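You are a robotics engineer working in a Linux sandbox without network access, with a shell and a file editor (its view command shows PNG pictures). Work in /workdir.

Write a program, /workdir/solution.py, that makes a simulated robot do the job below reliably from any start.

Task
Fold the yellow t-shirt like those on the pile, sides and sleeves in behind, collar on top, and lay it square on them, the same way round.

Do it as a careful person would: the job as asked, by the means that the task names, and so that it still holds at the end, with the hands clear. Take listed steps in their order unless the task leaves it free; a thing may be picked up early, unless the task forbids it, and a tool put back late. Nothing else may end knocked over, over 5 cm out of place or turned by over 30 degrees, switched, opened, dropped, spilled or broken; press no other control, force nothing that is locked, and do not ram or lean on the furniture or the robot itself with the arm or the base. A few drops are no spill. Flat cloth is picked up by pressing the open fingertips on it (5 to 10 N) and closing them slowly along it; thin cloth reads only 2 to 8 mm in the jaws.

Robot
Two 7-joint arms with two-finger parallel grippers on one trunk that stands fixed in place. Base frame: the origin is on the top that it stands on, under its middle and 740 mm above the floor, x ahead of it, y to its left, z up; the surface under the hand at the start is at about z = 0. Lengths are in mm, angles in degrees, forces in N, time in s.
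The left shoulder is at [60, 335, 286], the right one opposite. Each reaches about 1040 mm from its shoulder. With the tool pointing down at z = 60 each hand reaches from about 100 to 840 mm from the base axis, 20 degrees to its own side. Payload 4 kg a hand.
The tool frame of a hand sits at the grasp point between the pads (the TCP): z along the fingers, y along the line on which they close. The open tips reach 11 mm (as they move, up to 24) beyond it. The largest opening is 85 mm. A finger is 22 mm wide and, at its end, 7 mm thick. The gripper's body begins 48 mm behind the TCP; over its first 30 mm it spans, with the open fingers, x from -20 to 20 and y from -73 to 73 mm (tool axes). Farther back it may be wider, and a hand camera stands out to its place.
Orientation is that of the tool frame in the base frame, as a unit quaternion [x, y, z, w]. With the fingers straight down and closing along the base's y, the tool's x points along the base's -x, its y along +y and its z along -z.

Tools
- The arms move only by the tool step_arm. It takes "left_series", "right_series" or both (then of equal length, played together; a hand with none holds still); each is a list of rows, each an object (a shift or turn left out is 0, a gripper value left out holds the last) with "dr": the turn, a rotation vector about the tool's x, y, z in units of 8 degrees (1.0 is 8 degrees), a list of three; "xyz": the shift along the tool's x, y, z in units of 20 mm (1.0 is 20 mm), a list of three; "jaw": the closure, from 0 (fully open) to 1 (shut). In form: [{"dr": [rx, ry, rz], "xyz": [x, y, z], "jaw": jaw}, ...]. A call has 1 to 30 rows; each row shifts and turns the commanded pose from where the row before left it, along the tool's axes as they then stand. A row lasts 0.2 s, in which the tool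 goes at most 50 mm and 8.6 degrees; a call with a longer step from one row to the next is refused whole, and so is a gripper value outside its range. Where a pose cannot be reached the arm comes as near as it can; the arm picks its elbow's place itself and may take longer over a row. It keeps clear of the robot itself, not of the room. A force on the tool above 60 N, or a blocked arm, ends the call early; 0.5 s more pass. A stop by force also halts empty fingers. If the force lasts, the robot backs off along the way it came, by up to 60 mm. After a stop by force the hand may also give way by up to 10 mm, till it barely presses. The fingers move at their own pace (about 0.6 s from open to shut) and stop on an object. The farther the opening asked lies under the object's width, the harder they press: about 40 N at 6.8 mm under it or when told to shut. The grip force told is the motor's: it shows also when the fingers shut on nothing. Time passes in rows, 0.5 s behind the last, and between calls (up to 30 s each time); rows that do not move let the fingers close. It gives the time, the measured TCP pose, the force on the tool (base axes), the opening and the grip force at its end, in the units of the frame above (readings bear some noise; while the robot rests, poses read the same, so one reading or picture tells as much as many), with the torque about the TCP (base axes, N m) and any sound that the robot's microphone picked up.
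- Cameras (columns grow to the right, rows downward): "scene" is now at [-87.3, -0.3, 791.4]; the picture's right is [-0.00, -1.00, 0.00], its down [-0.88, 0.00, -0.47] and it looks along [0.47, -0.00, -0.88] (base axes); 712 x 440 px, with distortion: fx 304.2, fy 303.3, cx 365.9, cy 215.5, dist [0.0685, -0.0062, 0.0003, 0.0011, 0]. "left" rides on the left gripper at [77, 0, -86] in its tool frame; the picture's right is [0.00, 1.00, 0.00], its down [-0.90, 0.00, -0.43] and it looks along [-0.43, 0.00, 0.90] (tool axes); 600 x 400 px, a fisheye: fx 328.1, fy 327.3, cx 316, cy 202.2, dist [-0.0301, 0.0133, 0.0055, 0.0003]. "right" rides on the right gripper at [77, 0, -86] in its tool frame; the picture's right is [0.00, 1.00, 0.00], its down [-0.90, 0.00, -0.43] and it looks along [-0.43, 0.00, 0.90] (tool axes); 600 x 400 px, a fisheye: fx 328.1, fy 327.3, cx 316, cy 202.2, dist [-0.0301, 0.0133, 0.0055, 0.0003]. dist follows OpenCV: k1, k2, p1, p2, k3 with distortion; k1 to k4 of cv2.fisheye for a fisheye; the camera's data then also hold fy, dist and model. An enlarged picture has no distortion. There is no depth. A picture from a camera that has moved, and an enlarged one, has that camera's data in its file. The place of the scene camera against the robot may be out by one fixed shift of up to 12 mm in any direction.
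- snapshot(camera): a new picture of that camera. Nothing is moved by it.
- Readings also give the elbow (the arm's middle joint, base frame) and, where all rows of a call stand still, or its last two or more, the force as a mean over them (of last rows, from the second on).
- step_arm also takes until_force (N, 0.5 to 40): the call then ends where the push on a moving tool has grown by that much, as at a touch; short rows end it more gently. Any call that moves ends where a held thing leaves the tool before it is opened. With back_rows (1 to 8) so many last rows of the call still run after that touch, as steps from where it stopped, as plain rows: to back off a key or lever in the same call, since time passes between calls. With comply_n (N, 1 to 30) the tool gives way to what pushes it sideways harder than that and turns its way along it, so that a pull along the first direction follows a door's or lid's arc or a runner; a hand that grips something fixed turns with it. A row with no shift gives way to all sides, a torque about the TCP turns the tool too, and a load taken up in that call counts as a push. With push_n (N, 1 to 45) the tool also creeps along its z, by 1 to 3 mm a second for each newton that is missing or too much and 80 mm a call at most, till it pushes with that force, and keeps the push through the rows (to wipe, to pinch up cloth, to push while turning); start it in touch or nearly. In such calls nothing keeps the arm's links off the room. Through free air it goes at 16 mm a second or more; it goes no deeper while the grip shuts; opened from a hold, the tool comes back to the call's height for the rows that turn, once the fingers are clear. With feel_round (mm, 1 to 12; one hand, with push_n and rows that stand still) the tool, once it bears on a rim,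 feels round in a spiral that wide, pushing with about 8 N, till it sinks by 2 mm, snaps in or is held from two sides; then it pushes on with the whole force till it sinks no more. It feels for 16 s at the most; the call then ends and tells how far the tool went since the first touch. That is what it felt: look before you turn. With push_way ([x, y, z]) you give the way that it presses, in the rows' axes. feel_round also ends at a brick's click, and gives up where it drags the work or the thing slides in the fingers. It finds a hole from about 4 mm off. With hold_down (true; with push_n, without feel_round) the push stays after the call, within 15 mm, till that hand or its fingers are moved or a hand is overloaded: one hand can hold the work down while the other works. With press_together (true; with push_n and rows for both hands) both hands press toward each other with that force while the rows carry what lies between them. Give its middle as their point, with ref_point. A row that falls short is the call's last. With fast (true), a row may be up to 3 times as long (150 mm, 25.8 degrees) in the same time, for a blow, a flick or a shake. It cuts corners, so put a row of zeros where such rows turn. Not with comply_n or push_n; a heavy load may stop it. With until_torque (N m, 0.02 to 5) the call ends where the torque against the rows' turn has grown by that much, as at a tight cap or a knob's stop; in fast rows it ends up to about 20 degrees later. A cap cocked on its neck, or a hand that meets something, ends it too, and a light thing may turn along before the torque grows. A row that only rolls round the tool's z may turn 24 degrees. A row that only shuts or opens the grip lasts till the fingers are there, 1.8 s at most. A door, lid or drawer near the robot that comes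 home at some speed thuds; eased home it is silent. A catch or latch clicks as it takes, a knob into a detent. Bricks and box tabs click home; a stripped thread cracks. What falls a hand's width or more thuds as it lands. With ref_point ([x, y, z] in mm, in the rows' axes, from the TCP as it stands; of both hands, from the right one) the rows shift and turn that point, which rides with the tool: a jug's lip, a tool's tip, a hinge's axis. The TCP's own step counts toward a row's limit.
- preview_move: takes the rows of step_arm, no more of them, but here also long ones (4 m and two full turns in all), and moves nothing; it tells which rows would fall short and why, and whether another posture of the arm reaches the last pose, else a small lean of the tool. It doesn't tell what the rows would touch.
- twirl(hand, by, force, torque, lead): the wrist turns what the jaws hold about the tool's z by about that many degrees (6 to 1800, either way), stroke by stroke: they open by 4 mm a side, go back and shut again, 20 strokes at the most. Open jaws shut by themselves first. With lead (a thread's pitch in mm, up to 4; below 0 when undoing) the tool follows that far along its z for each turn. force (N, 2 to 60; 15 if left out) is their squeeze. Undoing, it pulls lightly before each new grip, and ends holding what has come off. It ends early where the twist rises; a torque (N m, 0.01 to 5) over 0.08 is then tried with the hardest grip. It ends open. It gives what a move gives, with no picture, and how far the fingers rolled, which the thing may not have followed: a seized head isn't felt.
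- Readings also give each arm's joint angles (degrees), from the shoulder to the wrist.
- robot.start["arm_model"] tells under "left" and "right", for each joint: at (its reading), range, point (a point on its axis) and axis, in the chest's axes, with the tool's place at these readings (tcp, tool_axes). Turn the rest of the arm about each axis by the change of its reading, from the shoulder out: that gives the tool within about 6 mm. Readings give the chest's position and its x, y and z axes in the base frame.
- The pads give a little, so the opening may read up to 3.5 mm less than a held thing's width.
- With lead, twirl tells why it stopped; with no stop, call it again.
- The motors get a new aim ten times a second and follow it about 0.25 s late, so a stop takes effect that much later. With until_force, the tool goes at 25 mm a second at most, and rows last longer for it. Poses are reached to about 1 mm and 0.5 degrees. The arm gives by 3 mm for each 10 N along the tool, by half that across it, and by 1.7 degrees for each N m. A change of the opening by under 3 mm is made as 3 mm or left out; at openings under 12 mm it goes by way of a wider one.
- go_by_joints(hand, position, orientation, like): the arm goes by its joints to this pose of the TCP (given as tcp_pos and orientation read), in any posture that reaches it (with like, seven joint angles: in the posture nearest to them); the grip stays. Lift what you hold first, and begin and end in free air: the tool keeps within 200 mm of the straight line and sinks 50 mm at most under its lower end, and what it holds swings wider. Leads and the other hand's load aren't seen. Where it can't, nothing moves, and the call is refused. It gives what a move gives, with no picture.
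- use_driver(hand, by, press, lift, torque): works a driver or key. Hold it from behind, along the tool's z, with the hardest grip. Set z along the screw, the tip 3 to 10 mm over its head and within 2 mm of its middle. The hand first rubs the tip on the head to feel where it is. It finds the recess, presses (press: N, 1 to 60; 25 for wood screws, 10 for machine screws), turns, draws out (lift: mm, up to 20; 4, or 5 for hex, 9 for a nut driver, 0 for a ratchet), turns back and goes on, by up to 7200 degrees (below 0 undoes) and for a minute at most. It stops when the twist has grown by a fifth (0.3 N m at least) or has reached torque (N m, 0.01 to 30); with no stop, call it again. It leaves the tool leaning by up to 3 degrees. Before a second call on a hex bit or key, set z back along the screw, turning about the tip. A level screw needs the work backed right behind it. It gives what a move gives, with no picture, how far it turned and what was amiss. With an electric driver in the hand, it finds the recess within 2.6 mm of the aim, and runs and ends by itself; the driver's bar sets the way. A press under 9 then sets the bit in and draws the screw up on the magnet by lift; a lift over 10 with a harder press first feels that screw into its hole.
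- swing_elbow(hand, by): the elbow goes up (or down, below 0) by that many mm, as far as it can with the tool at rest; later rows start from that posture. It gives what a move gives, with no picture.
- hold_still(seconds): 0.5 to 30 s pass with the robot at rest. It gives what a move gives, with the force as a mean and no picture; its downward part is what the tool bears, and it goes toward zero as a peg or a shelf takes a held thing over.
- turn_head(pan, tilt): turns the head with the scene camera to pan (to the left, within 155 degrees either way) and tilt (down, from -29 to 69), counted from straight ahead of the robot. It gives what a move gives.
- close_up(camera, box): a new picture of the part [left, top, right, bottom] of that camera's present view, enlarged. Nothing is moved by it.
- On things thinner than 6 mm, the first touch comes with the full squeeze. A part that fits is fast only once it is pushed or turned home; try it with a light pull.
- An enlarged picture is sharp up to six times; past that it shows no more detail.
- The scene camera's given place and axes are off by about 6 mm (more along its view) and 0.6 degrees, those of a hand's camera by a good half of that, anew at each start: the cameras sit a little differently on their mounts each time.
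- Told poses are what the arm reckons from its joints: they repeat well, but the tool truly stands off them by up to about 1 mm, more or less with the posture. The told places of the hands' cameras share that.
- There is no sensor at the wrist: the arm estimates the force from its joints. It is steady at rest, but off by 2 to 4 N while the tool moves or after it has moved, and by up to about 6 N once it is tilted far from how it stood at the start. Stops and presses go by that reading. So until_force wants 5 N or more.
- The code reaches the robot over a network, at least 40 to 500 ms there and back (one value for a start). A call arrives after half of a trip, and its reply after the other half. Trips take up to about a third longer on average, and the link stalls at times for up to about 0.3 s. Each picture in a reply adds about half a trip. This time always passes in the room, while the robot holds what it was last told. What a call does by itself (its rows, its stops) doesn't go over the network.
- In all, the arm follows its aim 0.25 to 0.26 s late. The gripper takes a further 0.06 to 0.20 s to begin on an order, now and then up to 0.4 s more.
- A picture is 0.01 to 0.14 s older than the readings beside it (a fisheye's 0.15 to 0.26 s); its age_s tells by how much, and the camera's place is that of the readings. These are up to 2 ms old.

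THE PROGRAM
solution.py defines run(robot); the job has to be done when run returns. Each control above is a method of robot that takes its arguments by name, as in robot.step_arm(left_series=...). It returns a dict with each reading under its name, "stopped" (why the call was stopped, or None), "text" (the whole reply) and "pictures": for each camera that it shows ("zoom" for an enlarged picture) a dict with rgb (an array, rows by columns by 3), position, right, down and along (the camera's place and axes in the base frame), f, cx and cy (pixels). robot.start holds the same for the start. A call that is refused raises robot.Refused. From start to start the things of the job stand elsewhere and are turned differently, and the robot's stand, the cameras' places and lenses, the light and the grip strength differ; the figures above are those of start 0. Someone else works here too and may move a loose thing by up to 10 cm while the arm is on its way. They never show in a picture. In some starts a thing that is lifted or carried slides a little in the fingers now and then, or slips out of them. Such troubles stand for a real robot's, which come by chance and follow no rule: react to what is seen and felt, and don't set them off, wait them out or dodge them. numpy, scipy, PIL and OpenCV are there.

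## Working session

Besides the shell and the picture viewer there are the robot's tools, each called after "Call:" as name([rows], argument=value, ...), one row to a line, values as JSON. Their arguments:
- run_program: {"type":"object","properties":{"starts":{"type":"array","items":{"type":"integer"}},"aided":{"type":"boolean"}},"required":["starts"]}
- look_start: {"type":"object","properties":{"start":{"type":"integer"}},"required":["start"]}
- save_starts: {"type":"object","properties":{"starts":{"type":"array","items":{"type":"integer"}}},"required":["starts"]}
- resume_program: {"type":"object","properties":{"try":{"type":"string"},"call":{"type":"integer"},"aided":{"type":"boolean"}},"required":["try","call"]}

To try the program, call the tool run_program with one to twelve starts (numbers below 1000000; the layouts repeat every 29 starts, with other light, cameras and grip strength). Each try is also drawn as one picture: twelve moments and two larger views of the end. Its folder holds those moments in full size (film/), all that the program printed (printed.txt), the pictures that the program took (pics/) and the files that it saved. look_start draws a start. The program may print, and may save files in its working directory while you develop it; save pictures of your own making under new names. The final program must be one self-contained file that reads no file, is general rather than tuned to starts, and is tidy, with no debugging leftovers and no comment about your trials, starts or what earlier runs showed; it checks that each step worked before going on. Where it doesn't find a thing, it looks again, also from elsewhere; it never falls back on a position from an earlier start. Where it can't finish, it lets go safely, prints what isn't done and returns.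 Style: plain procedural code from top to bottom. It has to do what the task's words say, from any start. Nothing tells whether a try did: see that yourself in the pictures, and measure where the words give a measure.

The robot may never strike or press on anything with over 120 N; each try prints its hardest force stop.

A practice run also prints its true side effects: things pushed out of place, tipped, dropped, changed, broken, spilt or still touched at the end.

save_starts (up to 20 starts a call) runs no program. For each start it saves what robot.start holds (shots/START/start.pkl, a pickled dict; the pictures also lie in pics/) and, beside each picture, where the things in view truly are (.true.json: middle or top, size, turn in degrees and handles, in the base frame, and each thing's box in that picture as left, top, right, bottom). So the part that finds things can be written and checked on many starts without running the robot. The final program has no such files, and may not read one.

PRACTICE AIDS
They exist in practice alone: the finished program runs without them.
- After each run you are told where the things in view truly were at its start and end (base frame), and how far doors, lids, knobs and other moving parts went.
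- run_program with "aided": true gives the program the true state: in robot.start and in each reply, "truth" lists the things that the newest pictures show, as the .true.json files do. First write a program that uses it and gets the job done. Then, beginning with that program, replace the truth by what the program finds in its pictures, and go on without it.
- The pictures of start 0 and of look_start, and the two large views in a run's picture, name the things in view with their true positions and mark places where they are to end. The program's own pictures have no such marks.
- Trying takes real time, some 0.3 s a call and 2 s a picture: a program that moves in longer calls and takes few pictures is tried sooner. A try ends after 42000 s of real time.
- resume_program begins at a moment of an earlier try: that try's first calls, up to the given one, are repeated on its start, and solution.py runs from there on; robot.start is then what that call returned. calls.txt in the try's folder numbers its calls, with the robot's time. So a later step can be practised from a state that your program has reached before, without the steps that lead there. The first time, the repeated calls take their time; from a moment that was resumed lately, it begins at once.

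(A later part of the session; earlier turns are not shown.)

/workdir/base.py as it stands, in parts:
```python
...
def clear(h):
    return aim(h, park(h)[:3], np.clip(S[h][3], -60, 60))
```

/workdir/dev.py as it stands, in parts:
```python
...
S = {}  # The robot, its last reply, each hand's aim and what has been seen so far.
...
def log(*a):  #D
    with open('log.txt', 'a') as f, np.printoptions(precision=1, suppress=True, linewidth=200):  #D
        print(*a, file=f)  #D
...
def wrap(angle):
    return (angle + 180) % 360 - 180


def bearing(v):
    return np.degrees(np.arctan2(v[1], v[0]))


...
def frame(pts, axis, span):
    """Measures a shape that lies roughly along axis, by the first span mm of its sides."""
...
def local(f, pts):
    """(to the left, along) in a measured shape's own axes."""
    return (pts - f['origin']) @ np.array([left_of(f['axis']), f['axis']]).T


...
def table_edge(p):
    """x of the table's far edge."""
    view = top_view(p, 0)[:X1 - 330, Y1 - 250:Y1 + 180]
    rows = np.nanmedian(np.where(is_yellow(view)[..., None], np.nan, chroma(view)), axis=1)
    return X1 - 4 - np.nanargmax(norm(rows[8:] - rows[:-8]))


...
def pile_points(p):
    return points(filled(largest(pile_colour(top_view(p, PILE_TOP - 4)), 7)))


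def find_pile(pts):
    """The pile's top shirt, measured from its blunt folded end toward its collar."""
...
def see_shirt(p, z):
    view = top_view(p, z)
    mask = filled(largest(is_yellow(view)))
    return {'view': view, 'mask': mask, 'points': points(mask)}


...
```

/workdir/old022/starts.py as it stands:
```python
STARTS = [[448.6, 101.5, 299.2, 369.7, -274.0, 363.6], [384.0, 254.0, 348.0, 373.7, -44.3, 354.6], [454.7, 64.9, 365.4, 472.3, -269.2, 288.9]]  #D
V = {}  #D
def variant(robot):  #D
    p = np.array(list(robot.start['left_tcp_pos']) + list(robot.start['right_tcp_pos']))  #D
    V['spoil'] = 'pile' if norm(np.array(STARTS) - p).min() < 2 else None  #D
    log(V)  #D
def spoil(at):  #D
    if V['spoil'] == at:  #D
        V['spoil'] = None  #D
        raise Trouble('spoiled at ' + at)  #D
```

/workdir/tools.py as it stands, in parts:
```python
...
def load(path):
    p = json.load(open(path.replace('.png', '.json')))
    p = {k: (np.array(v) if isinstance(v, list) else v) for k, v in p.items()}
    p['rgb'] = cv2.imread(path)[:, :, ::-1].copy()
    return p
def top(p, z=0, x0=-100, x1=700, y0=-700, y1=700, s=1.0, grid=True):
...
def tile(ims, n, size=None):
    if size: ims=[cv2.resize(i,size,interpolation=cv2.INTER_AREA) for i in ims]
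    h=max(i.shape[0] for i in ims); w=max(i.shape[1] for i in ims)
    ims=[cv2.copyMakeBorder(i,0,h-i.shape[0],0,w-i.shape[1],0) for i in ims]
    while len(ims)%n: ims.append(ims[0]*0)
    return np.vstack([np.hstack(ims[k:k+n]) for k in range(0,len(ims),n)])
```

```bash
cd /workdir; cat motion.py; cat starts.py
```

```text
"""Folds the yellow t-shirt and lays it on the pile.

The shirt is spread out face down by holding it up by two corners, by better ones each time. Both sides are folded onto
its back and the hem onto the shoulders. Lifted by that bend and laid out on the pile, it comes to lie collar up.
Lengths are in mm and angles in degrees, in the robot's base frame.
"""
import time  #D
import cv2
import numpy as np
from scipy.spatial.transform import Rotation as Rot

S = {}  # The robot, its last reply, each hand's aim and what has been seen so far.
HANDS = ('left', 'right')
SIDE = {'left': 1, 'right': -1}


class Trouble(Exception):
    """A step did not work."""


class Missed(Trouble):
    """The cloth was not picked up, so that the same step may be tried again."""


def log(*a):  #D
    with open('log.txt', 'a') as f, np.printoptions(precision=1, suppress=True, linewidth=200):  #D
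        print(*a, file=f)  #D
def show(tag):  #D
    r = S['last']  #D
    log(f"[{tag}] t={r['t']} real={time.time()-S['t0']:.0f} stop={(r['stopped'] or '')[:60]}")  #D
    for h in HANDS:  #D
        log('    ', h, S[h].round().astype(int).tolist(), 'F', r[h + '_wrist_force'], 'gap', r[h + '_finger_gap'], 'elb', np.round(r[h + '_elbow']).astype(int).tolist(), 'J', np.round(r[h + '_joint angles']).astype(int).tolist())  #D
# ---------------------------------------------------------------- geometry

def norm(v):
    return np.linalg.norm(v, axis=-1)


def unit(v):
    v = np.asarray(v, float)
    return v / np.maximum(norm(v), 1e-9)[..., None]


def wrap(angle):
    return (angle + 180) % 360 - 180


def bearing(v):
    return np.degrees(np.arctan2(v[1], v[0]))


def heading(angle):
    return np.stack([np.cos(np.radians(angle)), np.sin(np.radians(angle))], -1)


def left_of(v):
    return np.array([-v[1], v[0]])


# ---------------------------------------------------------------- the arms
# An aim is [x, y, z, yaw, lean_x, lean_y]: yaw is the bearing of the hand camera's side, the lean swings the tips that way.

UP = np.array([0, 0, 1, 0, 0, 0.0])
SHOULDER = {h: np.array([60, 335 * SIDE[h], 286.0]) for h in HANDS}
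UPPER_ARM, FOREARM, HAND, TIP = 421.0, 314.0, 310.0, 24.0
# Balls (x, y, z, radius) in the tool's axes that enclose fingers, knuckles, palm, camera and wrist.
HAND_BALLS = np.array([[0, 18, 0, 22], [0, -18, 0, 22], [0, 46, -62, 24], [0, -46, -62, 24], [0, 0, -110, 45],
                       [68, 0, -90, 28], [0, 0, -170, 46], [0, 0, -240, 48], [0, 0, -HAND, 54.0]])
RADII = np.r_[HAND_BALLS[:, 3], [50] * 4, [30] * 3]
# The robot's mast and arm bases: (x, y, radius).
POSTS = np.array([[0, 0, 55], [60, 335, 60], [60, -335, 60.0]])


def rotation(aims):
    a = np.radians(aims)
    zero = 0 * a[..., 0]
    lean = Rot.from_rotvec(np.stack([a[..., 5], -a[..., 4], zero], -1))
    return lean * Rot.from_rotvec(np.stack([zero, zero, a[..., 3] + np.pi], -1)) * Rot.from_quat([0, 1, 0, 0])


def tool_axis(aims):
    tilt = np.radians(norm(aims[..., 4:]))[..., None]
    return np.concatenate([unit(aims[..., 4:]) * np.sin(tilt), -np.cos(tilt)], -1)


def tips(a):
    return a[:3] + TIP * tool_axis(a)


def tip_reach(gap):
    """How far the fingertips reach beyond the TCP at this opening."""
    return TIP - 57.15 * (1 - np.sqrt(1 - (gap / 114.3 - 0.0924) ** 2))


def arm(hand, aims):
    """Tool axis, wrist and elbow (held high), the last two counted from the shoulder."""
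    axis = tool_axis(aims)
    wrist = aims[:, :3] - HAND * axis - SHOULDER[hand]
    d, way = norm(wrist)[:, None], unit(wrist)
    along = np.clip((UPPER_ARM ** 2 - FOREARM ** 2 + d ** 2) / (2 * d), -UPPER_ARM, UPPER_ARM)
    return axis, wrist, way * along + unit([0, 0, 1.0] - way * way[:, 2:]) * np.sqrt(UPPER_ARM ** 2 - along ** 2)


def strain(hand, aims):
    """By how much each aim lies outside what the arm reaches with ease."""
    axis, wrist, elbow = arm(hand, aims)
    bend = np.degrees(np.arccos(np.clip(np.sum((wrist - elbow) * axis, axis=1) / FOREARM, -1, 1)))
    d = norm(wrist)
    ahead = np.clip(-SIDE[hand] * wrist[:, 1] - 215, 65, 110)
    over = [272 - d, d - 690, 4 * (bend - 105), ahead - wrist[:, 0], (wrist[:, 1] - 5) * (hand == 'left')]
    return np.maximum(0, over).sum(0)


def balls(hand, aims):
    """The middles of the balls that stand for hand, forearm and upper arm at each aim."""
    c = aims[:, None, :3] + HAND_BALLS[:, :3] @ rotation(aims).as_matrix().transpose(0, 2, 1)
    _, wrist, elbow = arm(hand, aims)
    forearm = c[:, -1:] + (elbow - wrist)[:, None] * np.linspace(.25, 1, 4)[:, None]
    return np.concatenate([c, forearm, SHOULDER[hand] + elbow[:, None] * np.linspace(.15, .65, 3)[:, None]], 1)


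def room(a, b):
    """Free space between two arms' balls."""
    return (norm(a[..., :, None, :] - b[..., None, :, :]) - RADII[:, None] - RADII).min((-1, -2))


def post_room(c):
    """Free space between a hand's balls and the robot's mast and arm bases."""
    return (norm(c[:, :9, None, :2] - POSTS[:, :2]) - RADII[:9, None] - POSTS[:, 2]).min((1, 2))


def path_room(paths):
    """The least free space between the arms along these rows of aims."""
    return room(*(balls(h, np.array(paths.get(h, [S[h]]))) for h in HANDS)).min()


def aim(hand, point, yaw, lean=(0, 0)):
    """The aim with the fingertips at this point that leans as nearly as asked as the arm's reach allows."""
    g = np.arange(-70, 71, 2.0)
    extra = np.stack(np.meshgrid(g, g), -1).reshape(-1, 2)
    aims = np.tile(np.array([*point, yaw, *lean], float), (len(extra), 1))
    aims[:, 4:] += extra
    aims[:, :3] -= TIP * tool_axis(aims)
    return aims[np.argmin(norm(extra) + 2 * strain(hand, aims))]


def course(hands, place, stages):
    """Goals for place(hand, stage) = (fingertips, yaw, lean). Where the arms come too close, the hands lean apart or less."""
    changes = [(apart, 1) for apart in range(0, 31, 3)] + [(0, share) for share in (.9, .8, .7, .6, .5)]
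    goals = {h: [] for h in hands}
    for stage in stages:
        wish = {h: place(h, stage) for h in hands}
        middle, tried = np.mean([w[0][:2] for w in wish.values()], 0), {}
        for apart, share in changes:
            aims = {h: aim(h, p, yaw, share * lean + apart * unit(middle - p[:2])) for h, (p, yaw, lean) in wish.items()}
            tried[path_room({h: [a] for h, a in aims.items()})] = aims
            if len(aims) == 1 or max(tried) > 20:
                break
        if share < 1: log('  LESS LEAN', share, round(max(tried)), round(list(tried)[min(10, len(tried) - 1)]))  #D
        for h in hands:
            goals[h].append(tried[max(tried)][h])
    return goals


def rows_needed(a, b, step):
    turns = rotation(np.linspace(a, b, 9))
    turn = 8 * np.degrees((turns[:-1].inv() * turns[1:]).magnitude().max())
    return int(np.ceil(max(1, norm(b[:3] - a[:3]) / step, turn / 8.2)))


def line(goals, step=48.0):
    """Rows of aims that lead each hand through its goals."""
    rows = {h: [S[h]] for h in goals}
    for stage in zip(*goals.values()):
        n = max(rows_needed(rows[h][-1], goal, step) for h, goal in zip(goals, stage))
        for h, goal in zip(goals, stage):
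            rows[h] += list(np.linspace(rows[h][-1], goal, n + 1)[1:])
    return {h: r[1:] for h, r in rows.items()}


def plan_pinch(grips, slack):
    """For grips[hand] = (spot, bearing across the jaws' line, turn that follows): the hands' aims and how awkward they are."""
    options = []
    for h in HANDS:
        spot, across, then = grips[h]
        grid = np.meshgrid(np.arange(-3, 4), np.linspace(-slack, slack, 9), np.arange(-45, 46, 5.0))
        half_turns, off, lean = (g.ravel() for g in grid)
        yaw, middle = across + 180 * half_turns + off, -40 * SIDE[h]
        aims = np.column_stack([np.tile([*spot, 25], (len(yaw), 1)), yaw, heading(across + off) * lean[:, None]])
        cost = abs(off) + 0.5 * abs(lean) + 0.025 * lean ** 2 + 0.12 * abs(yaw - S[h][3])
        cost += 2 * strain(h, aims) + 2 * strain(h, aims + 80 * UP)
        cost += 3 * np.maximum(0, np.maximum(abs(yaw - middle), abs(yaw + then - middle)) - 135)
        cost += 0.25 * np.maximum(0, SIDE[h] * (yaw + then)) + 4 * np.maximum(0, 10 - post_room(balls(h, aims)))
        best = np.argsort(cost)[:250]
        options.append((aims[best], cost[best], balls(h, aims[best] + 50 * UP)))
    (right, right_cost, right_balls), plan, least = options[1], None, np.inf
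    for left, left_cost, left_balls in zip(*options[0]):
        if left_cost + right_cost[0] >= least:
            break
        cost = left_cost + right_cost + 6 * np.maximum(0, 25 - room(left_balls, right_balls))
        if cost.min() < least:
            plan, least = {'left': left, 'right': right[np.argmin(cost)]}, cost.min()
    return plan, least


def call(name, **arguments):
    try:
        S['last'] = getattr(S['robot'], name)(**arguments)
    except S['robot'].Refused as refusal:
        raise Trouble(f'{name} was refused: {refusal}')
    return S['last']


def pose(hand):
    return np.array(S['last'][hand + '_tcp_pos'], float), Rot.from_quat(S['last'][hand + '_orientation'])


def push(hand):
    return S['last'][hand + '_wrist_force'][2]


def holds(hand):
    return 1.0 < S['last'][hand + '_finger_gap'] < 25


def sync(hand):
    """Takes the hand's measured pose as its aim."""
    p, r = pose(hand)
    z = r.apply([0, 0, 1.0])
    lean = unit(z[:2]) * np.degrees(np.arccos(np.clip(-z[2], -1, 1)))
    yaw = bearing((Rot.from_rotvec(np.radians([lean[1], -lean[0], 0])).inv() * r).apply([1.0, 0, 0]))
    was = S[hand][3] if hand in S else 0
    S[hand] = np.array([*p, wrap(yaw - was) + was, *lean])


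def play(paths, gaps, strict=True):
    """Runs rows of aims; gaps gives the jaws' opening from a row on."""
    if path_room(paths) < 10: log('  TIGHT', round(path_room(paths)))  #D
    for h in paths:  #D
        if strain(h, np.array(paths[h])).max() > 15: log('  STRAIN', h, strain(h, np.array(paths[h])).max().round())  #D
        if post_room(balls(h, np.array(paths[h]))).min() < 0: log('  POST', h, post_room(balls(h, np.array(paths[h]))).min().round())  #D
    for first in range(0, len(next(iter(paths.values()))), 30):
        series = {}
        for h in paths:
            rows = series[h + '_series'] = []
            for k, a in enumerate(paths[h][first:first + 30], first):
                back = rotation(S[h]).inv()
                rows.append({'xyz': (back.apply(a[:3] - S[h][:3]) / 20).tolist(),
                             'dr': (np.degrees((back * rotation(a)).as_rotvec()) / 8).tolist()})
                if k in gaps:
                    rows[-1]['jaw'] = float(np.clip(1 - gaps[k] / 85, 0, 1))
                S[h] = a.copy()
        stopped = call('step_arm', **series)['stopped']
        short = max(norm(pose(h)[0] - S[h][:3]) for h in paths)
        askew = max(np.degrees((pose(h)[1].inv() * rotation(S[h])).magnitude()) for h in paths)
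        if stopped or short > 8 or askew > 4:
            log('  OFF', round(short), round(askew), stopped, S['last']['text'][:400].replace('\n', ' | '))  #D
            for h in paths:
                sync(h)
            if strict and (stopped or short > 25):
                raise Trouble(stopped or 'a hand fell short of its aim')
            if stopped:
                return


def move(goals, gap=None, step=48.0, strict=True):
    play(line(goals, step), {} if gap is None else {0: gap}, strict)


def travel(goals, gap):
    """Both hands go together where they stay clear of each other, else one after the other."""
    paths = line({h: [a] for h, a in goals.items()})
    if path_room(paths) < 10:
        first = max(HANDS, key=lambda h: min(path_room({h: paths[h]}), path_room({**paths, h: [goals[h]]})))
        move({first: [goals[first]]}, gap)
    move({h: [a] for h, a in goals.items()}, gap)


def raise_elbow(hand):
    low = arm(hand, S[hand][None])[2][0, 2] + SHOULDER[hand][2] - S['last'][hand + '_elbow'][2]
    if low > 18:
        log('  elbow', hand, S['last'][hand + '_elbow'], round(low))  #D
        try:
            call('swing_elbow', hand=hand, by=float(low))
        except Trouble:
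            sync(hand)


def park(hands):
    """Takes the empty hands out of the scene camera's view, the freer one first, each arm in its usual posture."""
    goals = {h: aim(h, [470, 270 if h == 'left' else -400, 236], 0) for h in hands}
    for h in sorted(hands, key=lambda h: (S[h][2] < 120, -path_room(line({h: [goals[h]]})))):
        if S[h][2] < 120:
            log('  RAISE', h)  #D
            move({h: [aim(h, [*tips(S[h])[:2], 140], S[h][3], S[h][4:] / 2)]}, 50, strict=False)
        try:
            call('go_by_joints', hand=h, position=goals[h][:3].tolist(), orientation=rotation(goals[h]).as_quat().tolist(),
                 like=[5, 10, 0, 105, 0, 60, 0])
            if S['last']['stopped'] or norm(pose(h)[0] - goals[h][:3]) > 5: log('  PARK OFF', h, S['last']['text'][:300])  #D
            S[h] = goals[h]
            sync(h)
        except Trouble:
            log('  PARK REFUSED', h)  #D
            move({h: [aim(h, [max(S[h][0], 430), S[h][1], 180], S[h][3]), goals[h]]}, strict=False)
            raise_elbow(h)
STARTS = [([367.1, 314.6, 392.6], 'pile'), ([461.7, 76.6, 401.2], 'pile'), ([358.7, 393.3, 441.1], 'pile'), ([325.9, 221.1, 448.4], 'fit'), ([291.7, 79.5, 410.1], 'fit')]  #D
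V = {}  #D
def variant(robot):  #D
    p = np.array(robot.start['pictures']['left']['position'])  #D
    V['spoil'] = next((k for q, k in STARTS if norm(p - q) < 1), None)  #D
    log(V)  #D
def spoil(at):  #D
    if V['spoil'] == at:  #D
        V['spoil'] = None  #D
        raise Trouble('spoiled at ' + at)  #D
```

```bash
cd /workdir; cat sight.py; cat t29.py; cat t26.py
```

```text
# ---------------------------------------------------------------- reading the pictures

X1, Y1 = 700, 650  # The far left corner of the views from above.
PILE_TOP = 40.0
# The flat shirt's body and the left armhole's seam on its back, as (to the left, along from the hem); its whole length.
BODY = np.array([[157, 0], [160, 246], [144, 389], [69, 423], [-69, 423], [-144, 389], [-160, 246], [-157, 0]])
SEAM = np.array([[148, 272], [135, 297], [126, 325], [124, 345], [127, 367], [134, 390]])
LENGTH = 438


def project(p, P):
    """Pixels at which the picture p shows the points P."""
    d = np.asarray(P, float) - p['position']
    z = np.maximum(d @ p['along'], 1e-3)
    x, y, k = d @ p['right'] / z, d @ p['down'] / z, p.get('dist')
    if p.get('model') == 'fisheye':
        r = np.maximum(np.hypot(x, y), 1e-9)
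        t = np.arctan(r)
        s = t * (1 + k[0] * t ** 2 + k[1] * t ** 4 + k[2] * t ** 6 + k[3] * t ** 8) / r
        x, y = x * s, y * s
    elif k is not None:
        r2 = np.minimum(x * x + y * y, 4)
        s = 1 + k[0] * r2 + k[1] * r2 ** 2 + k[4] * r2 ** 3
        x, y = x * s + 2 * k[2] * x * y + k[3] * (r2 + 2 * x * x), y * s + k[2] * (r2 + 2 * y * y) + 2 * k[3] * x * y
    return np.stack([p['cx'] + p['f'] * x, p['cy'] + p.get('fy', p['f']) * y], -1)


def colours(p, X, Y, Z):
    uv = project(p, np.stack(np.broadcast_arrays(X, Y, Z), -1)).astype(np.float32)
    return cv2.remap(p['rgb'], uv[..., 0], uv[..., 1], cv2.INTER_LINEAR)


def top_view(p, z=4.0):
    """The level z as seen from straight above, a pixel to the millimetre."""
    return colours(p, X1 - np.arange(750.)[:, None], Y1 - np.arange(1300.), z)


def chroma(rgb, blur=1.5):
    """Red and blue against green, which shadows leave as they are."""
    c = np.log(cv2.GaussianBlur(rgb, (0, 0), blur) + np.float32(8))
    return c[..., ::2] - c[..., 1:2]


def is_yellow(rgb):
    """A warm or cool light shifts red and blue against each other, so it is their sum that tells yellow from wood."""
    red, blue = chroma(rgb, 1.0).transpose(2, 0, 1)
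    return (red + blue < -0.34) & (red - blue > 0.3) & (rgb.max(2) > 35)


def largest(mask, narrowest=5):
    mask = cv2.morphologyEx(mask.astype(np.uint8), cv2.MORPH_OPEN, np.ones((narrowest, narrowest), np.uint8))
    n, labels, stats, _ = cv2.connectedComponentsWithStats(mask)
    return (labels == 1 + np.argmax(stats[1:, 4])).astype(np.uint8) if n > 1 else mask


def contours(mask):
    return cv2.findContours(mask, cv2.RETR_EXTERNAL, cv2.CHAIN_APPROX_NONE)[0]


def filled(mask):
    return cv2.drawContours(np.zeros_like(mask), contours(mask), -1, 1, -1)


def points(mask):
    return [X1, Y1] - np.argwhere(mask).astype(float)


def farthest(pts, way):
    s = pts @ unit(way)
    return pts[s > s.max() - 2].mean(0)


def frame(pts, axis, span):
    """Measures a shape that lies roughly along axis, by the first span mm of its sides."""
    for _ in range(3):
        u, v = pts @ left_of(axis), pts @ axis
        rows = v.min() + np.linspace(min(28, 0.2 * np.ptp(v)), min(span, 0.93 * np.ptp(v)), 24)
        sides = np.array([np.percentile(u[abs(v - r) < 3], [0.5, 99.5]) for r in rows])
        middle = sides.mean(1)
        slope = np.median((middle[12:] - middle[:12]) / (rows[12:] - rows[:12]))
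        centre, width = np.median(middle), np.median(np.diff(sides))
        near = np.median([v[abs(u - centre - c * width) < 3].min() for c in np.linspace(-.35, .35, 9)])
        origin = near * axis + centre * left_of(axis)
        axis = unit(axis + slope * left_of(axis))
    return {'origin': origin, 'axis': axis, 'width': width, 'length': np.percentile(v, 99.9) - near}


def local(f, pts):
    """(to the left, along) in a measured shape's own axes."""
    return (pts - f['origin']) @ np.array([left_of(f['axis']), f['axis']]).T


def world(f, uv):
    return f['origin'] + np.asarray(uv, float) @ np.array([left_of(f['axis']), f['axis']])


def border(uv, axis, at, half=10):
    """Where a shape begins and ends along one of its own axes, in a band at this place on the other."""
    band = uv[abs(uv[:, 1 - axis] - at) <= half, axis]
    if len(band) < 100:
        raise Trouble('the shirt has not the shape that it should have')
    return np.percentile(band, [0.7, 99.3])


def table_edge(p):
    """x of the table's far edge."""
    view = top_view(p, 0)[:X1 - 330, Y1 - 250:Y1 + 180]
    rows = np.nanmedian(np.where(is_yellow(view)[..., None], np.nan, chroma(view)), axis=1)
    return X1 - 4 - np.nanargmax(norm(rows[8:] - rows[:-8]))


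def pile_colour(view):
    """Where the view shows the colour of the largest patch on the table that is neither wood, grey nor yellow."""
    c = chroma(view)
    free = (filled(largest(is_yellow(view))) == 0) & ~is_yellow(view) & (view.max(2) > 45)
    free[:int(X1 - S['edge'] - 10)] = free[X1 - 120:] = False
    middle = np.s_[:, Y1 - 330:Y1 + 200]
    if not S['pile sizes'] and free[middle].sum() > 20000:
        wood = np.median(c[middle][free[middle]], 0)
        patch = largest(free & (norm(c - wood) > 0.3) & (norm(c) > 0.3), 25)
        if patch.sum() > 15000:
            S['colours'] = wood, np.median(c[patch > 0], 0)
    wood, top = S.get('colours', np.zeros((2, 2)))
    return free & (norm(c - top) < 0.5 * norm(top - wood))


def pile_points(p):
    return points(filled(largest(pile_colour(top_view(p, PILE_TOP - 4)), 7)))


def find_pile(pts):
    """The pile's top shirt, measured from its blunt folded end toward its collar."""
    if len(pts) < 15000:
        return None
    _, sides, angle = cv2.minAreaRect(pts.astype(np.float32))
    axis = heading(angle + 90 * np.argmax(sides))
    s = pts @ axis
    ends = np.sum(s < s.min() + 14), np.sum(s > s.max() - 14)
    pile = frame(pts, axis if ends[0] > ends[1] else -axis, 175)
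    whole = len(pts) > 0.85 * pile['width'] * pile['length'] and max(ends) > 1.2 * min(ends)
    return pile if whole else None


def in_place(pile, pts):
    """Whether these points, a part of the pile, still reach one of its sides and one of its ends, and no further."""
    if len(pts) < 15000:
        return False
    uv = local(pile, pts) - [0, pile['length'] / 2]
    return np.all(abs(2 * np.percentile(abs(uv), 99.8, axis=0) - [pile['width'], pile['length']]) < 18)


def over_pile(pts, margin=8):
    u, v = local(S['pile'], pts).T
    return (abs(u) < S['pile']['width'] / 2 + margin) & (v > -margin) & (v < S['pile']['length'] + 7 + margin)


def see_shirt(p, z):
    view = top_view(p, z)
    mask = filled(largest(is_yellow(view)))
    return {'view': view, 'mask': mask, 'points': points(mask)}


def face_up(shirt):
    """Whether the blue of the print on the shirt's front shows."""
    c = chroma(shirt['view'])
    hull = cv2.fillConvexPoly(np.zeros_like(shirt['mask']), cv2.convexHull(cv2.findNonZero(shirt['mask'])), 1)
    return np.sum(points(hull & (c[..., 1] > c[..., 0] + 0.2))[:, 0] < S['edge'] - 5) > 500


def straight_edges(mask):
    """The long straight runs of the outline, each with the shape on its left."""
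    outline = [X1, Y1] - max(contours(mask), key=len)[:, 0, ::-1].astype(float)
    n, runs = len(outline), []
    free = np.ones(n, bool)
    while len(runs) < 5:
        found = []
        for i in range(0, n, 8):
            for j in ((i + 70) % n, (i + 130) % n):
                if free[i] and free[j]:
                    on = np.roll((abs((outline - outline[i]) @ left_of(unit(outline[j] - outline[i]))) < 6) & free, -i)
                    found.append((i + np.arange(-np.argmin(on[::-1]), max(1, np.argmin(on)))) % n)
        run = max(found, key=lambda r: norm(outline[r[0]] - outline[r[-1]]), default=[0])
        if norm(outline[run[0]] - outline[run[-1]]) < 150:
            break
        free[run] = False
        runs.append(outline[run])
    return runs


def stitching(view, run):
    """How much darker, in per cent, a seam is that runs just inside this edge."""
    inside = cv2.blur(run, (1, 21))[:, None] + np.arange(7, 32)[:, None] * left_of(unit(run[-1] - run[0]))
    at = ([X1, Y1] - inside).astype(np.float32)
    across = cv2.remap(view[..., :2].sum(2, dtype=np.float32), at[..., 1], at[..., 0], cv2.INTER_LINEAR) + 1
    parts = np.array([part.mean(0) / part.mean() for part in np.array_split(across, len(run) // 35)])
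    return 100 * max(0, np.median((np.minimum(parts[:, :-10], parts[:, 10:]) - parts[:, 5:-5]).max(1)))


def find_hem(shirt, expected):
    """The hem's two ends, with the cloth on the left of the way from the first to the second, and whether it is rolled
    under, as it is where the edge that is expected to be the hem shows no stitching."""
    runs, pts = straight_edges(shirt['mask']), shirt['points']
    scores = [stitching(shirt['view'], r) + 5 * (expected is not None and norm(r.mean(0) - expected) < 90) for r in runs]
    log('  edges', [(r[0].tolist(), r[-1].tolist(), round(float(s), 1)) for r, s in zip(runs, scores)])  #D
    if max(scores, default=0) < 5:
        return None, False
    run = runs[np.argmax(scores)]
    way = unit(run[-1] - run[0])
    ends = [farthest(pts[norm(pts - end) < 75], sign * way - left_of(way)) for end, sign in ((run[0], -1), (run[-1], 1))]
    return ends, stitching(shirt['view'], run) < 5


def armholes(f):
    """How far the armholes' seams lie to the left of their place, how far each lies beyond it, and whether both show."""
    v, u = np.mgrid[230:440, -200:201]
    rgb = colours(S['picture'], *world(f, np.stack([u, v], -1)).transpose(2, 0, 1), 4)
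    grey = np.log(cv2.GaussianBlur(rgb[..., :2].sum(2, dtype=np.float32), (0, 0), 2) + 1)
    dark = np.minimum(cv2.morphologyEx(grey, cv2.MORPH_BLACKHAT, np.ones((1, 19), np.uint8)), 0.15)
    dark *= cv2.erode(is_yellow(rgb).astype(np.uint8), np.ones((5, 5), np.uint8))
    arc = cv2.polylines(np.zeros((120, 36), np.float32), [SEAM - [118, 271]], False, 1, 7)
    arc = (arc - arc.mean()) / arc.sum()
    scores = np.array([cv2.matchTemplate(dark[:, ::side][:, 290:382], arc, cv2.TM_CCORR)[:, ::side] for side in (1, -1)])
    column = np.argmax(scores.max(1).sum(0))
    log('  seams', column - 28, scores[..., column].argmax(1) - 41, (100 * scores[..., column].max(1)))  #D
    if scores[..., column].max(1).min() < 0.01:
        return 0, np.zeros(2), False
    return column - 28, scores[..., column].argmax(1) - 41, True


def fussy():
    """Small flaws are put right as long as there are holds enough left to begin anew."""
    return S['holds left'] > 8


def lies_flat(shirt, hem):
    """The shirt's own axes and size if it lies spread out, face down, with its hem toward the robot.
    If fussy, both armholes must also lie their full way from the hem, so that it is neither rolled under nor askew."""
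    if hem is None or face_up(shirt) or abs(wrap(bearing(hem[1] - hem[0]) + 90)) > 25:
        return None
    f = frame(shirt['points'], left_of(unit(hem[1] - hem[0])), 200)
    body = cv2.fillPoly(np.zeros_like(shirt['mask']), [([Y1, X1] - world(f, BODY)[:, ::-1]).astype(np.int32)], 1)
    body[:int(X1 - S['edge'] + 5)] = 0
    uv = local(f, shirt['points'])
    sleeves = uv[(abs(uv[:, 0]) > f['width'] / 2 + 18) & (uv[:, 1] > 190)]
    log('  flat?', f, round((body & shirt['mask']).sum() / max(body.sum(), 1), 3), 'sleeves', uv[:, 0].max().round(), uv[:, 0].min().round(), sleeves[:, 1].min() if len(sleeves) else None)  #D
    whole = (body & shirt['mask']).sum() > 0.88 * body.sum() and 0.88 < f['width'] / (2 * BODY[0, 0]) < 1.08
    if not whole or len(np.unique(sleeves[:, 0] > 0)) < 2 or world(f, [0, 330])[0] > S['edge']:
        return None
    aside, along, seen = armholes(f)
    if fussy() and (not seen or along.mean() < -12 or np.ptp(along) > 22):
        return None
    return {**f, 'collar aside': 1.3 * aside, 'length': LENGTH + 1.3 * min(0, along.mean() + 8)}


def register(p, spot, z, spread=40.0, reach=42):
    """By how much a hand's camera sees the cloth round this spot shifted against the last look, and how well the two agree."""
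    def patch(picture, half):
        g = half - np.arange(2. * half)
        return colours(picture, spot[0] + g[:, None], spot[1] + g, z)

    half = int(2.25 * spread)
    near, g = patch(p, half), np.arange(-half, half)
    weight = np.exp(-(g[:, None] ** 2 + g ** 2) / (2 * spread ** 2))
    weight *= cv2.erode((cv2.GaussianBlur(near, (0, 0), 1.5).max(2) > 60).astype(np.uint8), np.ones((7, 7), np.uint8))
    seen = (2.0 * is_yellow(near) - 1) * weight / max(weight.sum(), 1)
    wide = 2.0 * is_yellow(patch(S['picture'], half + reach)) - 1
    score = cv2.matchTemplate(wide.astype(np.float32), seen.astype(np.float32), cv2.TM_CCORR)
    g = np.arange(-reach, reach + 1)
    i, j = np.unravel_index(np.argmax(score - 2e-5 * (g[:, None] ** 2 + g ** 2)), score.shape)
    return np.array([g[i], g[j]], float), score[i, j]


def has_moved(p):
    """Whether this scene picture shows cloth where there was none at the last look."""
    before, now = top_view(S['picture']), top_view({**p, 'position': S['picture']['position']})
    was = cv2.dilate(is_yellow(before).astype(np.uint8), np.ones((17, 17), np.uint8))
    return largest(is_yellow(now) & (was == 0) & (before.max(2) > 0)).sum() > 600
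import sys,re
from tools import *
import dev as m
np.set_printoptions(precision=0,suppress=True,linewidth=220)
m.log=lambda *a:None
for key in sys.argv[1:]:
    s,n=key.split(':'); d=f'runs/024_start{s}'
    sc=sorted(glob.glob(d+'/pics/*_scene.png'))
    m.S.clear(); m.S['pile sizes']=[]; p0=load(sc[1]); m.S['edge']=m.table_edge(p0); m.S['pile']=m.find_pile(m.pile_points(p0)); m.S['holds left']=20
    m.S.update(left=np.array([470,270,260,0,0,0.]),right=np.array([470,-400,260,0,0,0.]))
    m.S['picture']=load(f'{d}/pics/{n}_zoom.png'); sh=m.see_shirt(m.S['picture'],4); hem,_=m.find_hem(sh,None)
    O=[]
    for kind,a,b,c in m.corner_pairs(sh,hem):
        e,plan,yaws,_=m.plan_hold(sh['points'],kind,a,b); O.append((round(c+e),kind,a,b,plan,yaws))
    print(key)
    for o in sorted(O,key=lambda o:o[0])[:3]: print('  ',*o[:4],*o[4].values(),[round(v) for v in o[5].values()],[m.strain(h,o[4][h][None]+80*m.UP) for h in m.HANDS])
    for f in sorted(glob.glob(d+'/pics/*_left.png')+glob.glob(d+'/pics/*_right.png')):
        if 0<int(os.path.basename(f)[:3])-int(n)<9: p=load(f); print('     ',f[-13:],p['position'],(100*p['along']))
import sys,re
from tools import *
import dev as m
np.set_printoptions(precision=1,suppress=True,linewidth=220)
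def lg(*a):
    if a[0].strip() in('flat?','seams'): print('   ',re.sub(r'np.float64|array|(?<=\.\d\d)\d+','',' '.join(map(str,a))))
m.log=lg
for s in sys.argv[2].split(','):
    d=f'runs/{sys.argv[1]}_start{s}'
    zs=sorted(glob.glob(d+'/pics/*_zoom.png')); sc=sorted(glob.glob(d+'/pics/*_scene.png'))
    m.S.clear(); m.S['pile sizes']=[]; p0=load(sc[1]); m.S['edge']=m.table_edge(p0); m.S['pile']=m.find_pile(m.pile_points(p0)); m.S['holds left']=20
    print(s,'edge',m.S['edge'],'pile',m.S['pile']['origin'])
    for z in zs:
        m.S['picture']=load(z); sh=m.see_shirt(m.S['picture'],4)
        hem,rolled=m.find_hem(sh,None)
        if hem is not None and abs(m.wrap(m.bearing(hem[1]-hem[0])+90))<25 and m.norm(hem[1]-hem[0])>250:
            print(z[-12:-9],'hem',*hem); print('    ->',bool(m.lies_flat(sh,hem)))
```

```bash
cd /workdir; python t29.py 1029:155 2>&1 | head -20; cat runs/024_start1029/printed.txt; cat runs/024_start1027/printed.txt; cat runs/024_start1030/printed.txt; cat > t30.py <<'E'
import glob,re,numpy as np
import dev as m
rows=[]
for f in sorted(glob.glob('runs/02[0-3]_start*/log.txt')+glob.glob('runs/01[6-9]_start*/log.txt')):
    L=open(f).read().split('\n')
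    for i,l in enumerate(L):
        if l.startswith('chosen'):
            nums=re.findall(r'array\(\[([^\]]*)\]',l)
            if len(nums)<2: continue
            a,b=[np.array([float(x) for x in n.split(',')]) for n in nums[:2]]
            turn=m.wrap(90-m.bearing(a[:2]-b[:2]))
            nxt=[]
            for k in L[i+1:]:
                if k.startswith('chosen') or k.startswith('measure'): break
                if any(w in k for w in ('TROUBLE','OFF','TIGHT','STRAIN')): nxt.append(k.strip()[:50])
            rows.append((abs(turn),turn,f[5:-8],l.split()[1],a[:2].round(),b[:2].round(),nxt))
rows.sort(key=lambda r:-r[0])
print(len(rows))
for r in rows[:22]: print(round(r[1]),*r[2:])
E
python t30.py
```

```text
1029:155
   166 hem on the left [220. 267.] [ 166. -214.] [225. 252.  25. -72.  -6.  19.] [ 179. -206.   25.   31.  -17.  -10.] [-90, 90] [array([0.]), array([0.])]
   452 hem [473.  55.] [220. 267.] [ 453.   53.   25. -130.   -0.   -0.] [222. 248.  25.  45. -11. -11.] [0, 175] [array([0.]), array([0.])]
   462 ends [217. 268.] [ 256. -223.] [223. 253.  25. -67.  -8.  18.] [ 252. -208.   25.  106.    6.  -19.] [-90, 90] [array([0.]), array([0.])]
      /159_left.png [400. -12. 189.] [ 28.  33. -90.]
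      160_right.png [285. 308. 171.] [-46. -46. -76.]
Trouble in folding its hem up: the last fold does not lie as it should
Trouble in spreading the shirt out: stopped in row 1 (left hand): the arm was blocked (upper arm on something outside); the commanded pose is now the measured one
Trouble in spreading the shirt out: a hand fell short of its aim
Trouble in folding its right side in: the fingers did not catch the cloth
Trouble in folding its right side in: the fingers did not catch the cloth
Trouble in folding its right side in: the fingers did not catch the cloth
Trouble in folding its right side in: the fingers did not catch the cloth
Trouble in folding its right side in: the fingers did not catch the cloth
Trouble in folding its right side in: the fingers did not catch the cloth
Not done: folding its right side in, folding its hem up, laying it on the pile, confirming that it lies neatly there.
Trouble in folding its hem up: the last fold does not lie as it should
Trouble in spreading the shirt out: a hand fell short of its aim
Trouble in spreading the shirt out: the fingers did not catch the cloth
Done: the yellow shirt lies folded on the pile, collar up.
Trouble in spreading the shirt out: the shirt does not come to lie flat
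Not done: spreading the shirt out, folding its left side in, folding its right side in, folding its hem up, laying it on the pile, confirming that it lies neatly there.
194
131 022_start1015 hem [374.  30.] [190. 191.] []
130 020_start1005 hem [366.  55.] [160. 228.] ['OFF 289 130 stopped in row 1 (left hand): the arm ', 'TROUBLE stopped in row 1 (left hand): the arm was ', 'TIGHT -23']
128 020_start1005 hem [412.  82.] [196. 253.] ['TIGHT -17']
-118 023_start1012 side_right [ 141. -110.] [289. -31.] ['TROUBLE the fingers did not catch the cloth']
-115 023_start1018 hem [ 329. -105.] [545.  -2.] ['TIGHT 1']
114 020_start1001 hem [401. 140.] [166. 245.] ['STRAIN right 17.0', 'STRAIN right 20.0', 'STRAIN right 16.0']
114 020_start1005 hem [434. 175.] [195. 281.] []
-110 020_start1003 hem [ 306. -159.] [530. -76.] ['TIGHT 4']
-110 023_start1020 side_left [165. -84.] [466.  26.] []
-109 023_start1015 hem [ 296. -162.] [532. -81.] ['TIGHT 6']
109 023_start1022 side_left [510. 229.] [204. 331.] []
108 023_start1016 hem [462.  61.] [214. 141.] []
108 023_start1020 side_left [479. 171.] [168. 270.] []
107 023_start1012 side_left [409. 125.] [135. 208.] []
-106 023_start1022 hem [ 192. -131.] [422. -67.] []
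-104 023_start1020 side_left [170. 144.] [493. 227.] []
-104 023_start1020 hem [207. 156.] [478. 221.] ['TROUBLE the fingers did not catch the cloth']
103 023_start1020 side_left [473. 176.] [171. 244.] []
102 023_start1022 hem [470. 135.] [169. 197.] []
-101 023_start1019 hem [ 133. -245.] [ 409. -193.] ['STRAIN left 38.0', 'STRAIN left 39.0', 'STRAIN left 34.0']
101 023_start1022 hem [478. 196.] [219. 244.] []
99 023_start1022 hem [452. 225.] [212. 263.] []
```

```bash
cd /workdir; ls runs/024_start1029/pics/*.png | tail -30; tail -32 runs/024_start1029/calls.txt | cut -c1-220; cat seq.py
```

```text
runs/024_start1029/pics/245_scene.png
runs/024_start1029/pics/246_zoom.png
runs/024_start1029/pics/248_scene.png
runs/024_start1029/pics/249_left.png
runs/024_start1029/pics/250_right.png
runs/024_start1029/pics/256_scene.png
runs/024_start1029/pics/257_zoom.png
runs/024_start1029/pics/259_scene.png
runs/024_start1029/pics/260_left.png
runs/024_start1029/pics/261_right.png
runs/024_start1029/pics/267_scene.png
runs/024_start1029/pics/268_zoom.png
runs/024_start1029/pics/270_scene.png
runs/024_start1029/pics/271_left.png
runs/024_start1029/pics/272_right.png
runs/024_start1029/pics/278_scene.png
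runs/024_start1029/pics/279_zoom.png
runs/024_start1029/pics/281_scene.png
runs/024_start1029/pics/282_left.png
runs/024_start1029/pics/283_right.png
runs/024_start1029/pics/289_scene.png
runs/024_start1029/pics/290_zoom.png
runs/024_start1029/pics/292_scene.png
runs/024_start1029/pics/293_left.png
runs/024_start1029/pics/294_right.png
runs/024_start1029/pics/300_scene.png
runs/024_start1029/pics/301_zoom.png
runs/024_start1029/pics/303_scene.png
runs/024_start1029/pics/304_left.png
runs/024_start1029/pics/305_right.png
252 581.5 s close_up
253 585.5 s step_arm
254 585.7 s snapshot
255 586.3 s snapshot
256 586.8 s snapshot
257 588.5 s step_arm
258 591.4 s step_arm
259 593.9 s step_arm
260 598.3 s go_by_joints
261 600.7 s go_by_joints
262 601.0 s snapshot
263 601.5 s close_up
264 605.5 s step_arm
265 605.7 s snapshot
266 606.3 s snapshot
267 606.7 s snapshot
268 609.2 s step_arm
269 611.4 s step_arm
270 613.9 s step_arm
271 618.2 s go_by_joints
272 620.7 s go_by_joints
273 621.0 s snapshot
274 621.5 s close_up
275 625.2 s step_arm
276 625.4 s snapshot
277 626.1 s snapshot
278 626.5 s snapshot
279 628.2 s step_arm
280 630.4 s step_arm
281 632.9 s step_arm
282 637.2 s go_by_joints
283 639.8 s go_by_joints
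"""seq.py run start [from to] : all looks of a try from above"""
import sys
from tools import *
ims=[]
for s in sys.argv[2].split(','):
    zs=sorted(glob.glob(f'runs/{sys.argv[1]}_start{s}/pics/*_zoom.png'))
    if len(sys.argv)>3: zs=zs[int(sys.argv[3]):int(sys.argv[4])]
    for z in zs:
        im=top(load(z),z=4,x0=50,x1=620,y0=-400,y1=340,s=.43,grid=False)
        for x in range(100,601,100):
            for y in range(-300,301,100): cv2.drawMarker(im,(int((340-y)*.43),int((620-x)*.43)),(255,255,255),0,6 if y else 10)
        cv2.putText(im,f's{s} '+z[-12:-9],(4,14),0,.5,(255,255,255),1); ims.append(im)
cv2.imwrite('v/a.jpg',tile(ims,6),[1,88])
```

```bash
cd /workdir; python - <<'E'
from tools import *
d='runs/024_start1029/pics/'
ims=[]
for n in ('246_zoom','257_zoom','301_zoom'):
    im=top(load(d+n+'.png'),z=4,x0=80,x1=620,y0=-330,y1=270,s=1,grid=False)
    ims.append(cv2.resize(im,(600,540)))
a=np.hstack(ims)
b=np.hstack([cv2.imread(d+n+'.png') for n in ('249_left','250_right','305_right')])
cv2.imwrite('v/a.jpg',np.vstack([a,b]),[1,88])
E
ls runs/024_start1029; ls runs/024_start1029/film
```

```text
calls.txt
film
film.png
pics
printed.txt
solution.py
00_0s.png
01_87s.png
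02_140s.png
03_246s.png
04_321s.png
05_379s.png
06_460s.png
07_496s.png
08_527s.png
09_566s.png
10_601s.png
11_640s.png
```

View /workdir/v/a.jpg

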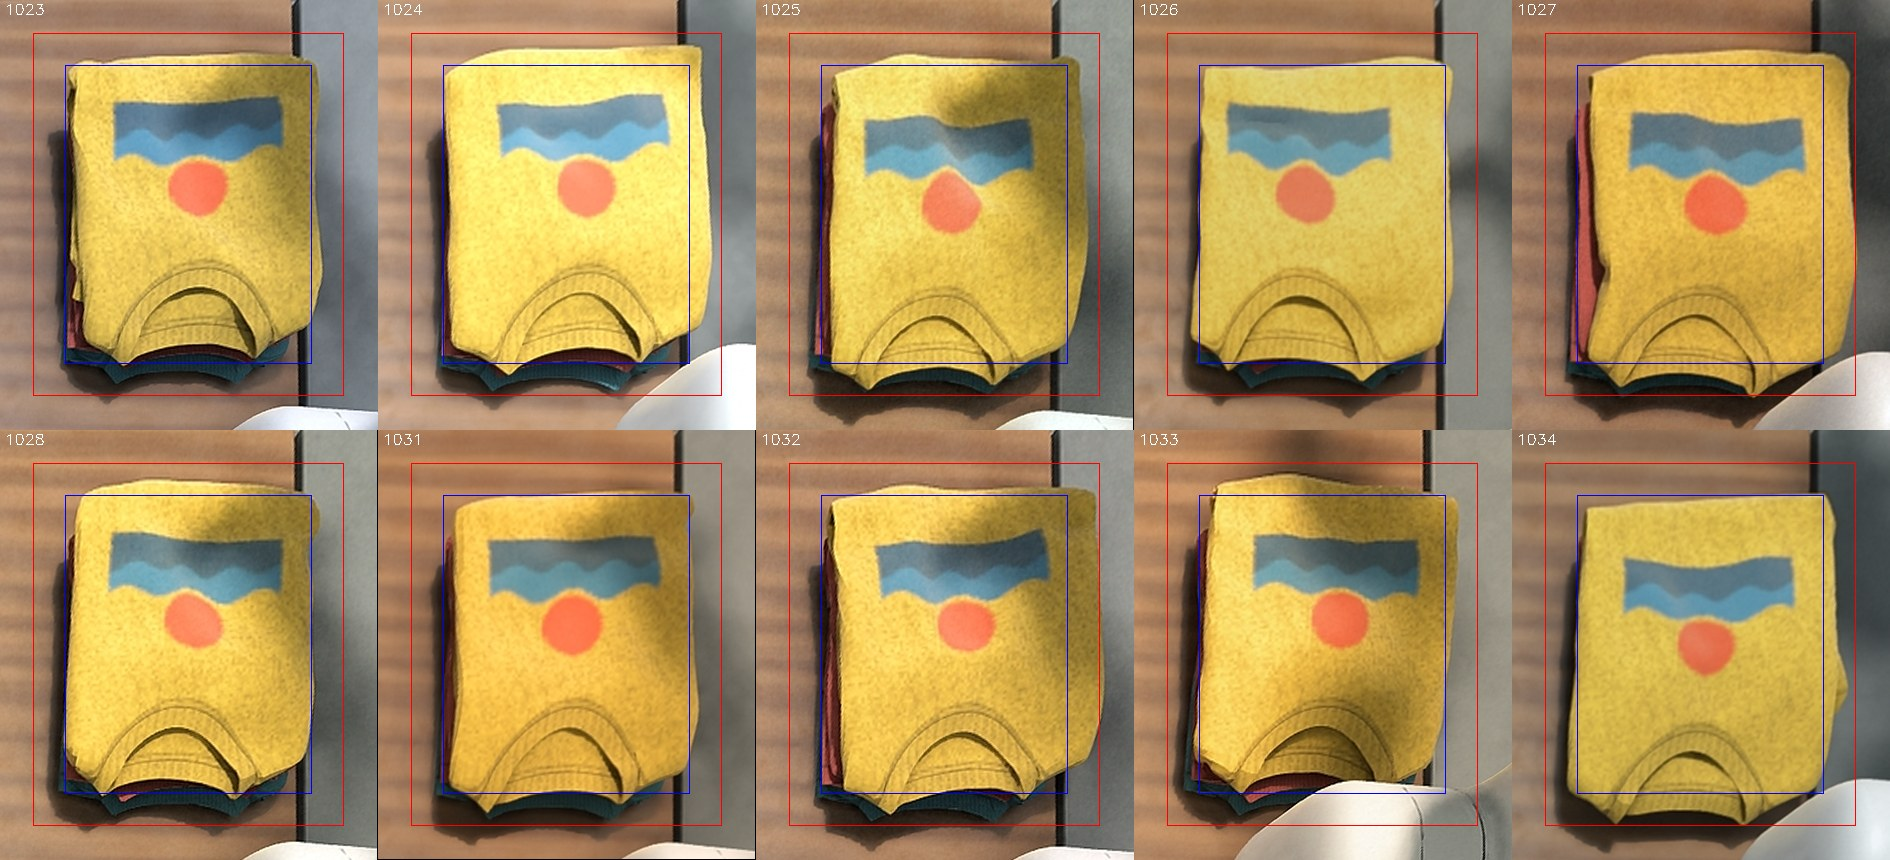

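```bash
cd /workdir; mkdir -p old024; cp motion.py sight.py steps.py solution.py old024/; cat > t31.py <<'E'
import sys,re
from tools import *
import dev as m
np.set_printoptions(precision=0,suppress=True,linewidth=220)
m.log=lambda *a:None
ims=[]
for s in range(1023,1035):
    d=f'runs/024_start{s}'
    zs=sorted(glob.glob(d+'/pics/*_zoom.png')); sc=sorted(glob.glob(d+'/pics/*_scene.png'))
    m.S.clear(); m.S['pile sizes']=[]; p0=load(sc[1]); m.S['edge']=m.table_edge(p0); m.S['pile']=m.find_pile(m.pile_points(p0)); m.S['holds left']=20
    for z in zs:
        p=load(z); pts=m.see_shirt(p,8)['points']
        if len(pts)<20000: continue
        e=np.ptp(pts,axis=0)
        if e[0]>380 and e[1]<270 and len(pts)>60000:
            try: f=m.frame(pts,np.array([1.,0]),360)
            except Exception: continue
            uv=m.local(f,pts)
            b=[np.percentile(sd*uv[:,0],99.95)-f['width']/2 for sd in (1,-1)]
            at=[uv[np.argmax(sd*uv[:,0]),1] for sd in (1,-1)]
            print(s,z[-12:-9],'w',round(f['width']),'wanted',round(m.S['pile']['width']-7),'bulge',np.array(b),'at',np.array(at))
            if max(b)>11:
                im=top(p,z=8,x0=80,x1=620,y0=-200,y1=220,s=1,grid=False); cv2.putText(im,f'{s} {z[-12:-9]} {max(b):.0f}',(4,20),0,.7,(255,255,255),2); ims.append(im)
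cv2.imwrite('v/a.jpg',tile(ims,4),[1,88])
E
python t31.py
```

```text
1023 092 w 176 wanted 171 bulge [4. 6.] at [343. 354.]
1024 095 w 183 wanted 176 bulge [4. 3.] at [292. 292.]
1025 095 w 178 wanted 173 bulge [6. 7.] at [354. 406.]
1026 269 w 179 wanted 170 bulge [9. 8.] at [404. 397.]
1027 092 w 165 wanted 181 bulge [ 8. 17.] at [384. 363.]
1027 098 w 165 wanted 181 bulge [ 9. 17.] at [385. 362.]
1027 162 w 186 wanted 181 bulge [ 4. 14.] at [317. 176.]
1027 175 w 188 wanted 181 bulge [ 3. 13.] at [310. 194.]
1027 246 w 179 wanted 181 bulge [13.  8.] at [399. 382.]
1028 189 w 172 wanted 173 bulge [10.  9.] at [397. 366.]
1029 094 w 171 wanted 172 bulge [17. 13.] at [408. 385.]
1029 100 w 170 wanted 172 bulge [18. 13.] at [406. 385.]
1031 093 w 176 wanted 175 bulge [3. 3.] at [353. 397.]
1032 095 w 186 wanted 174 bulge [3. 4.] at [308. 369.]
1033 094 w 180 wanted 174 bulge [7. 7.] at [357. 362.]
1034 093 w 180 wanted 175 bulge [5. 7.] at [349. 377.]
```

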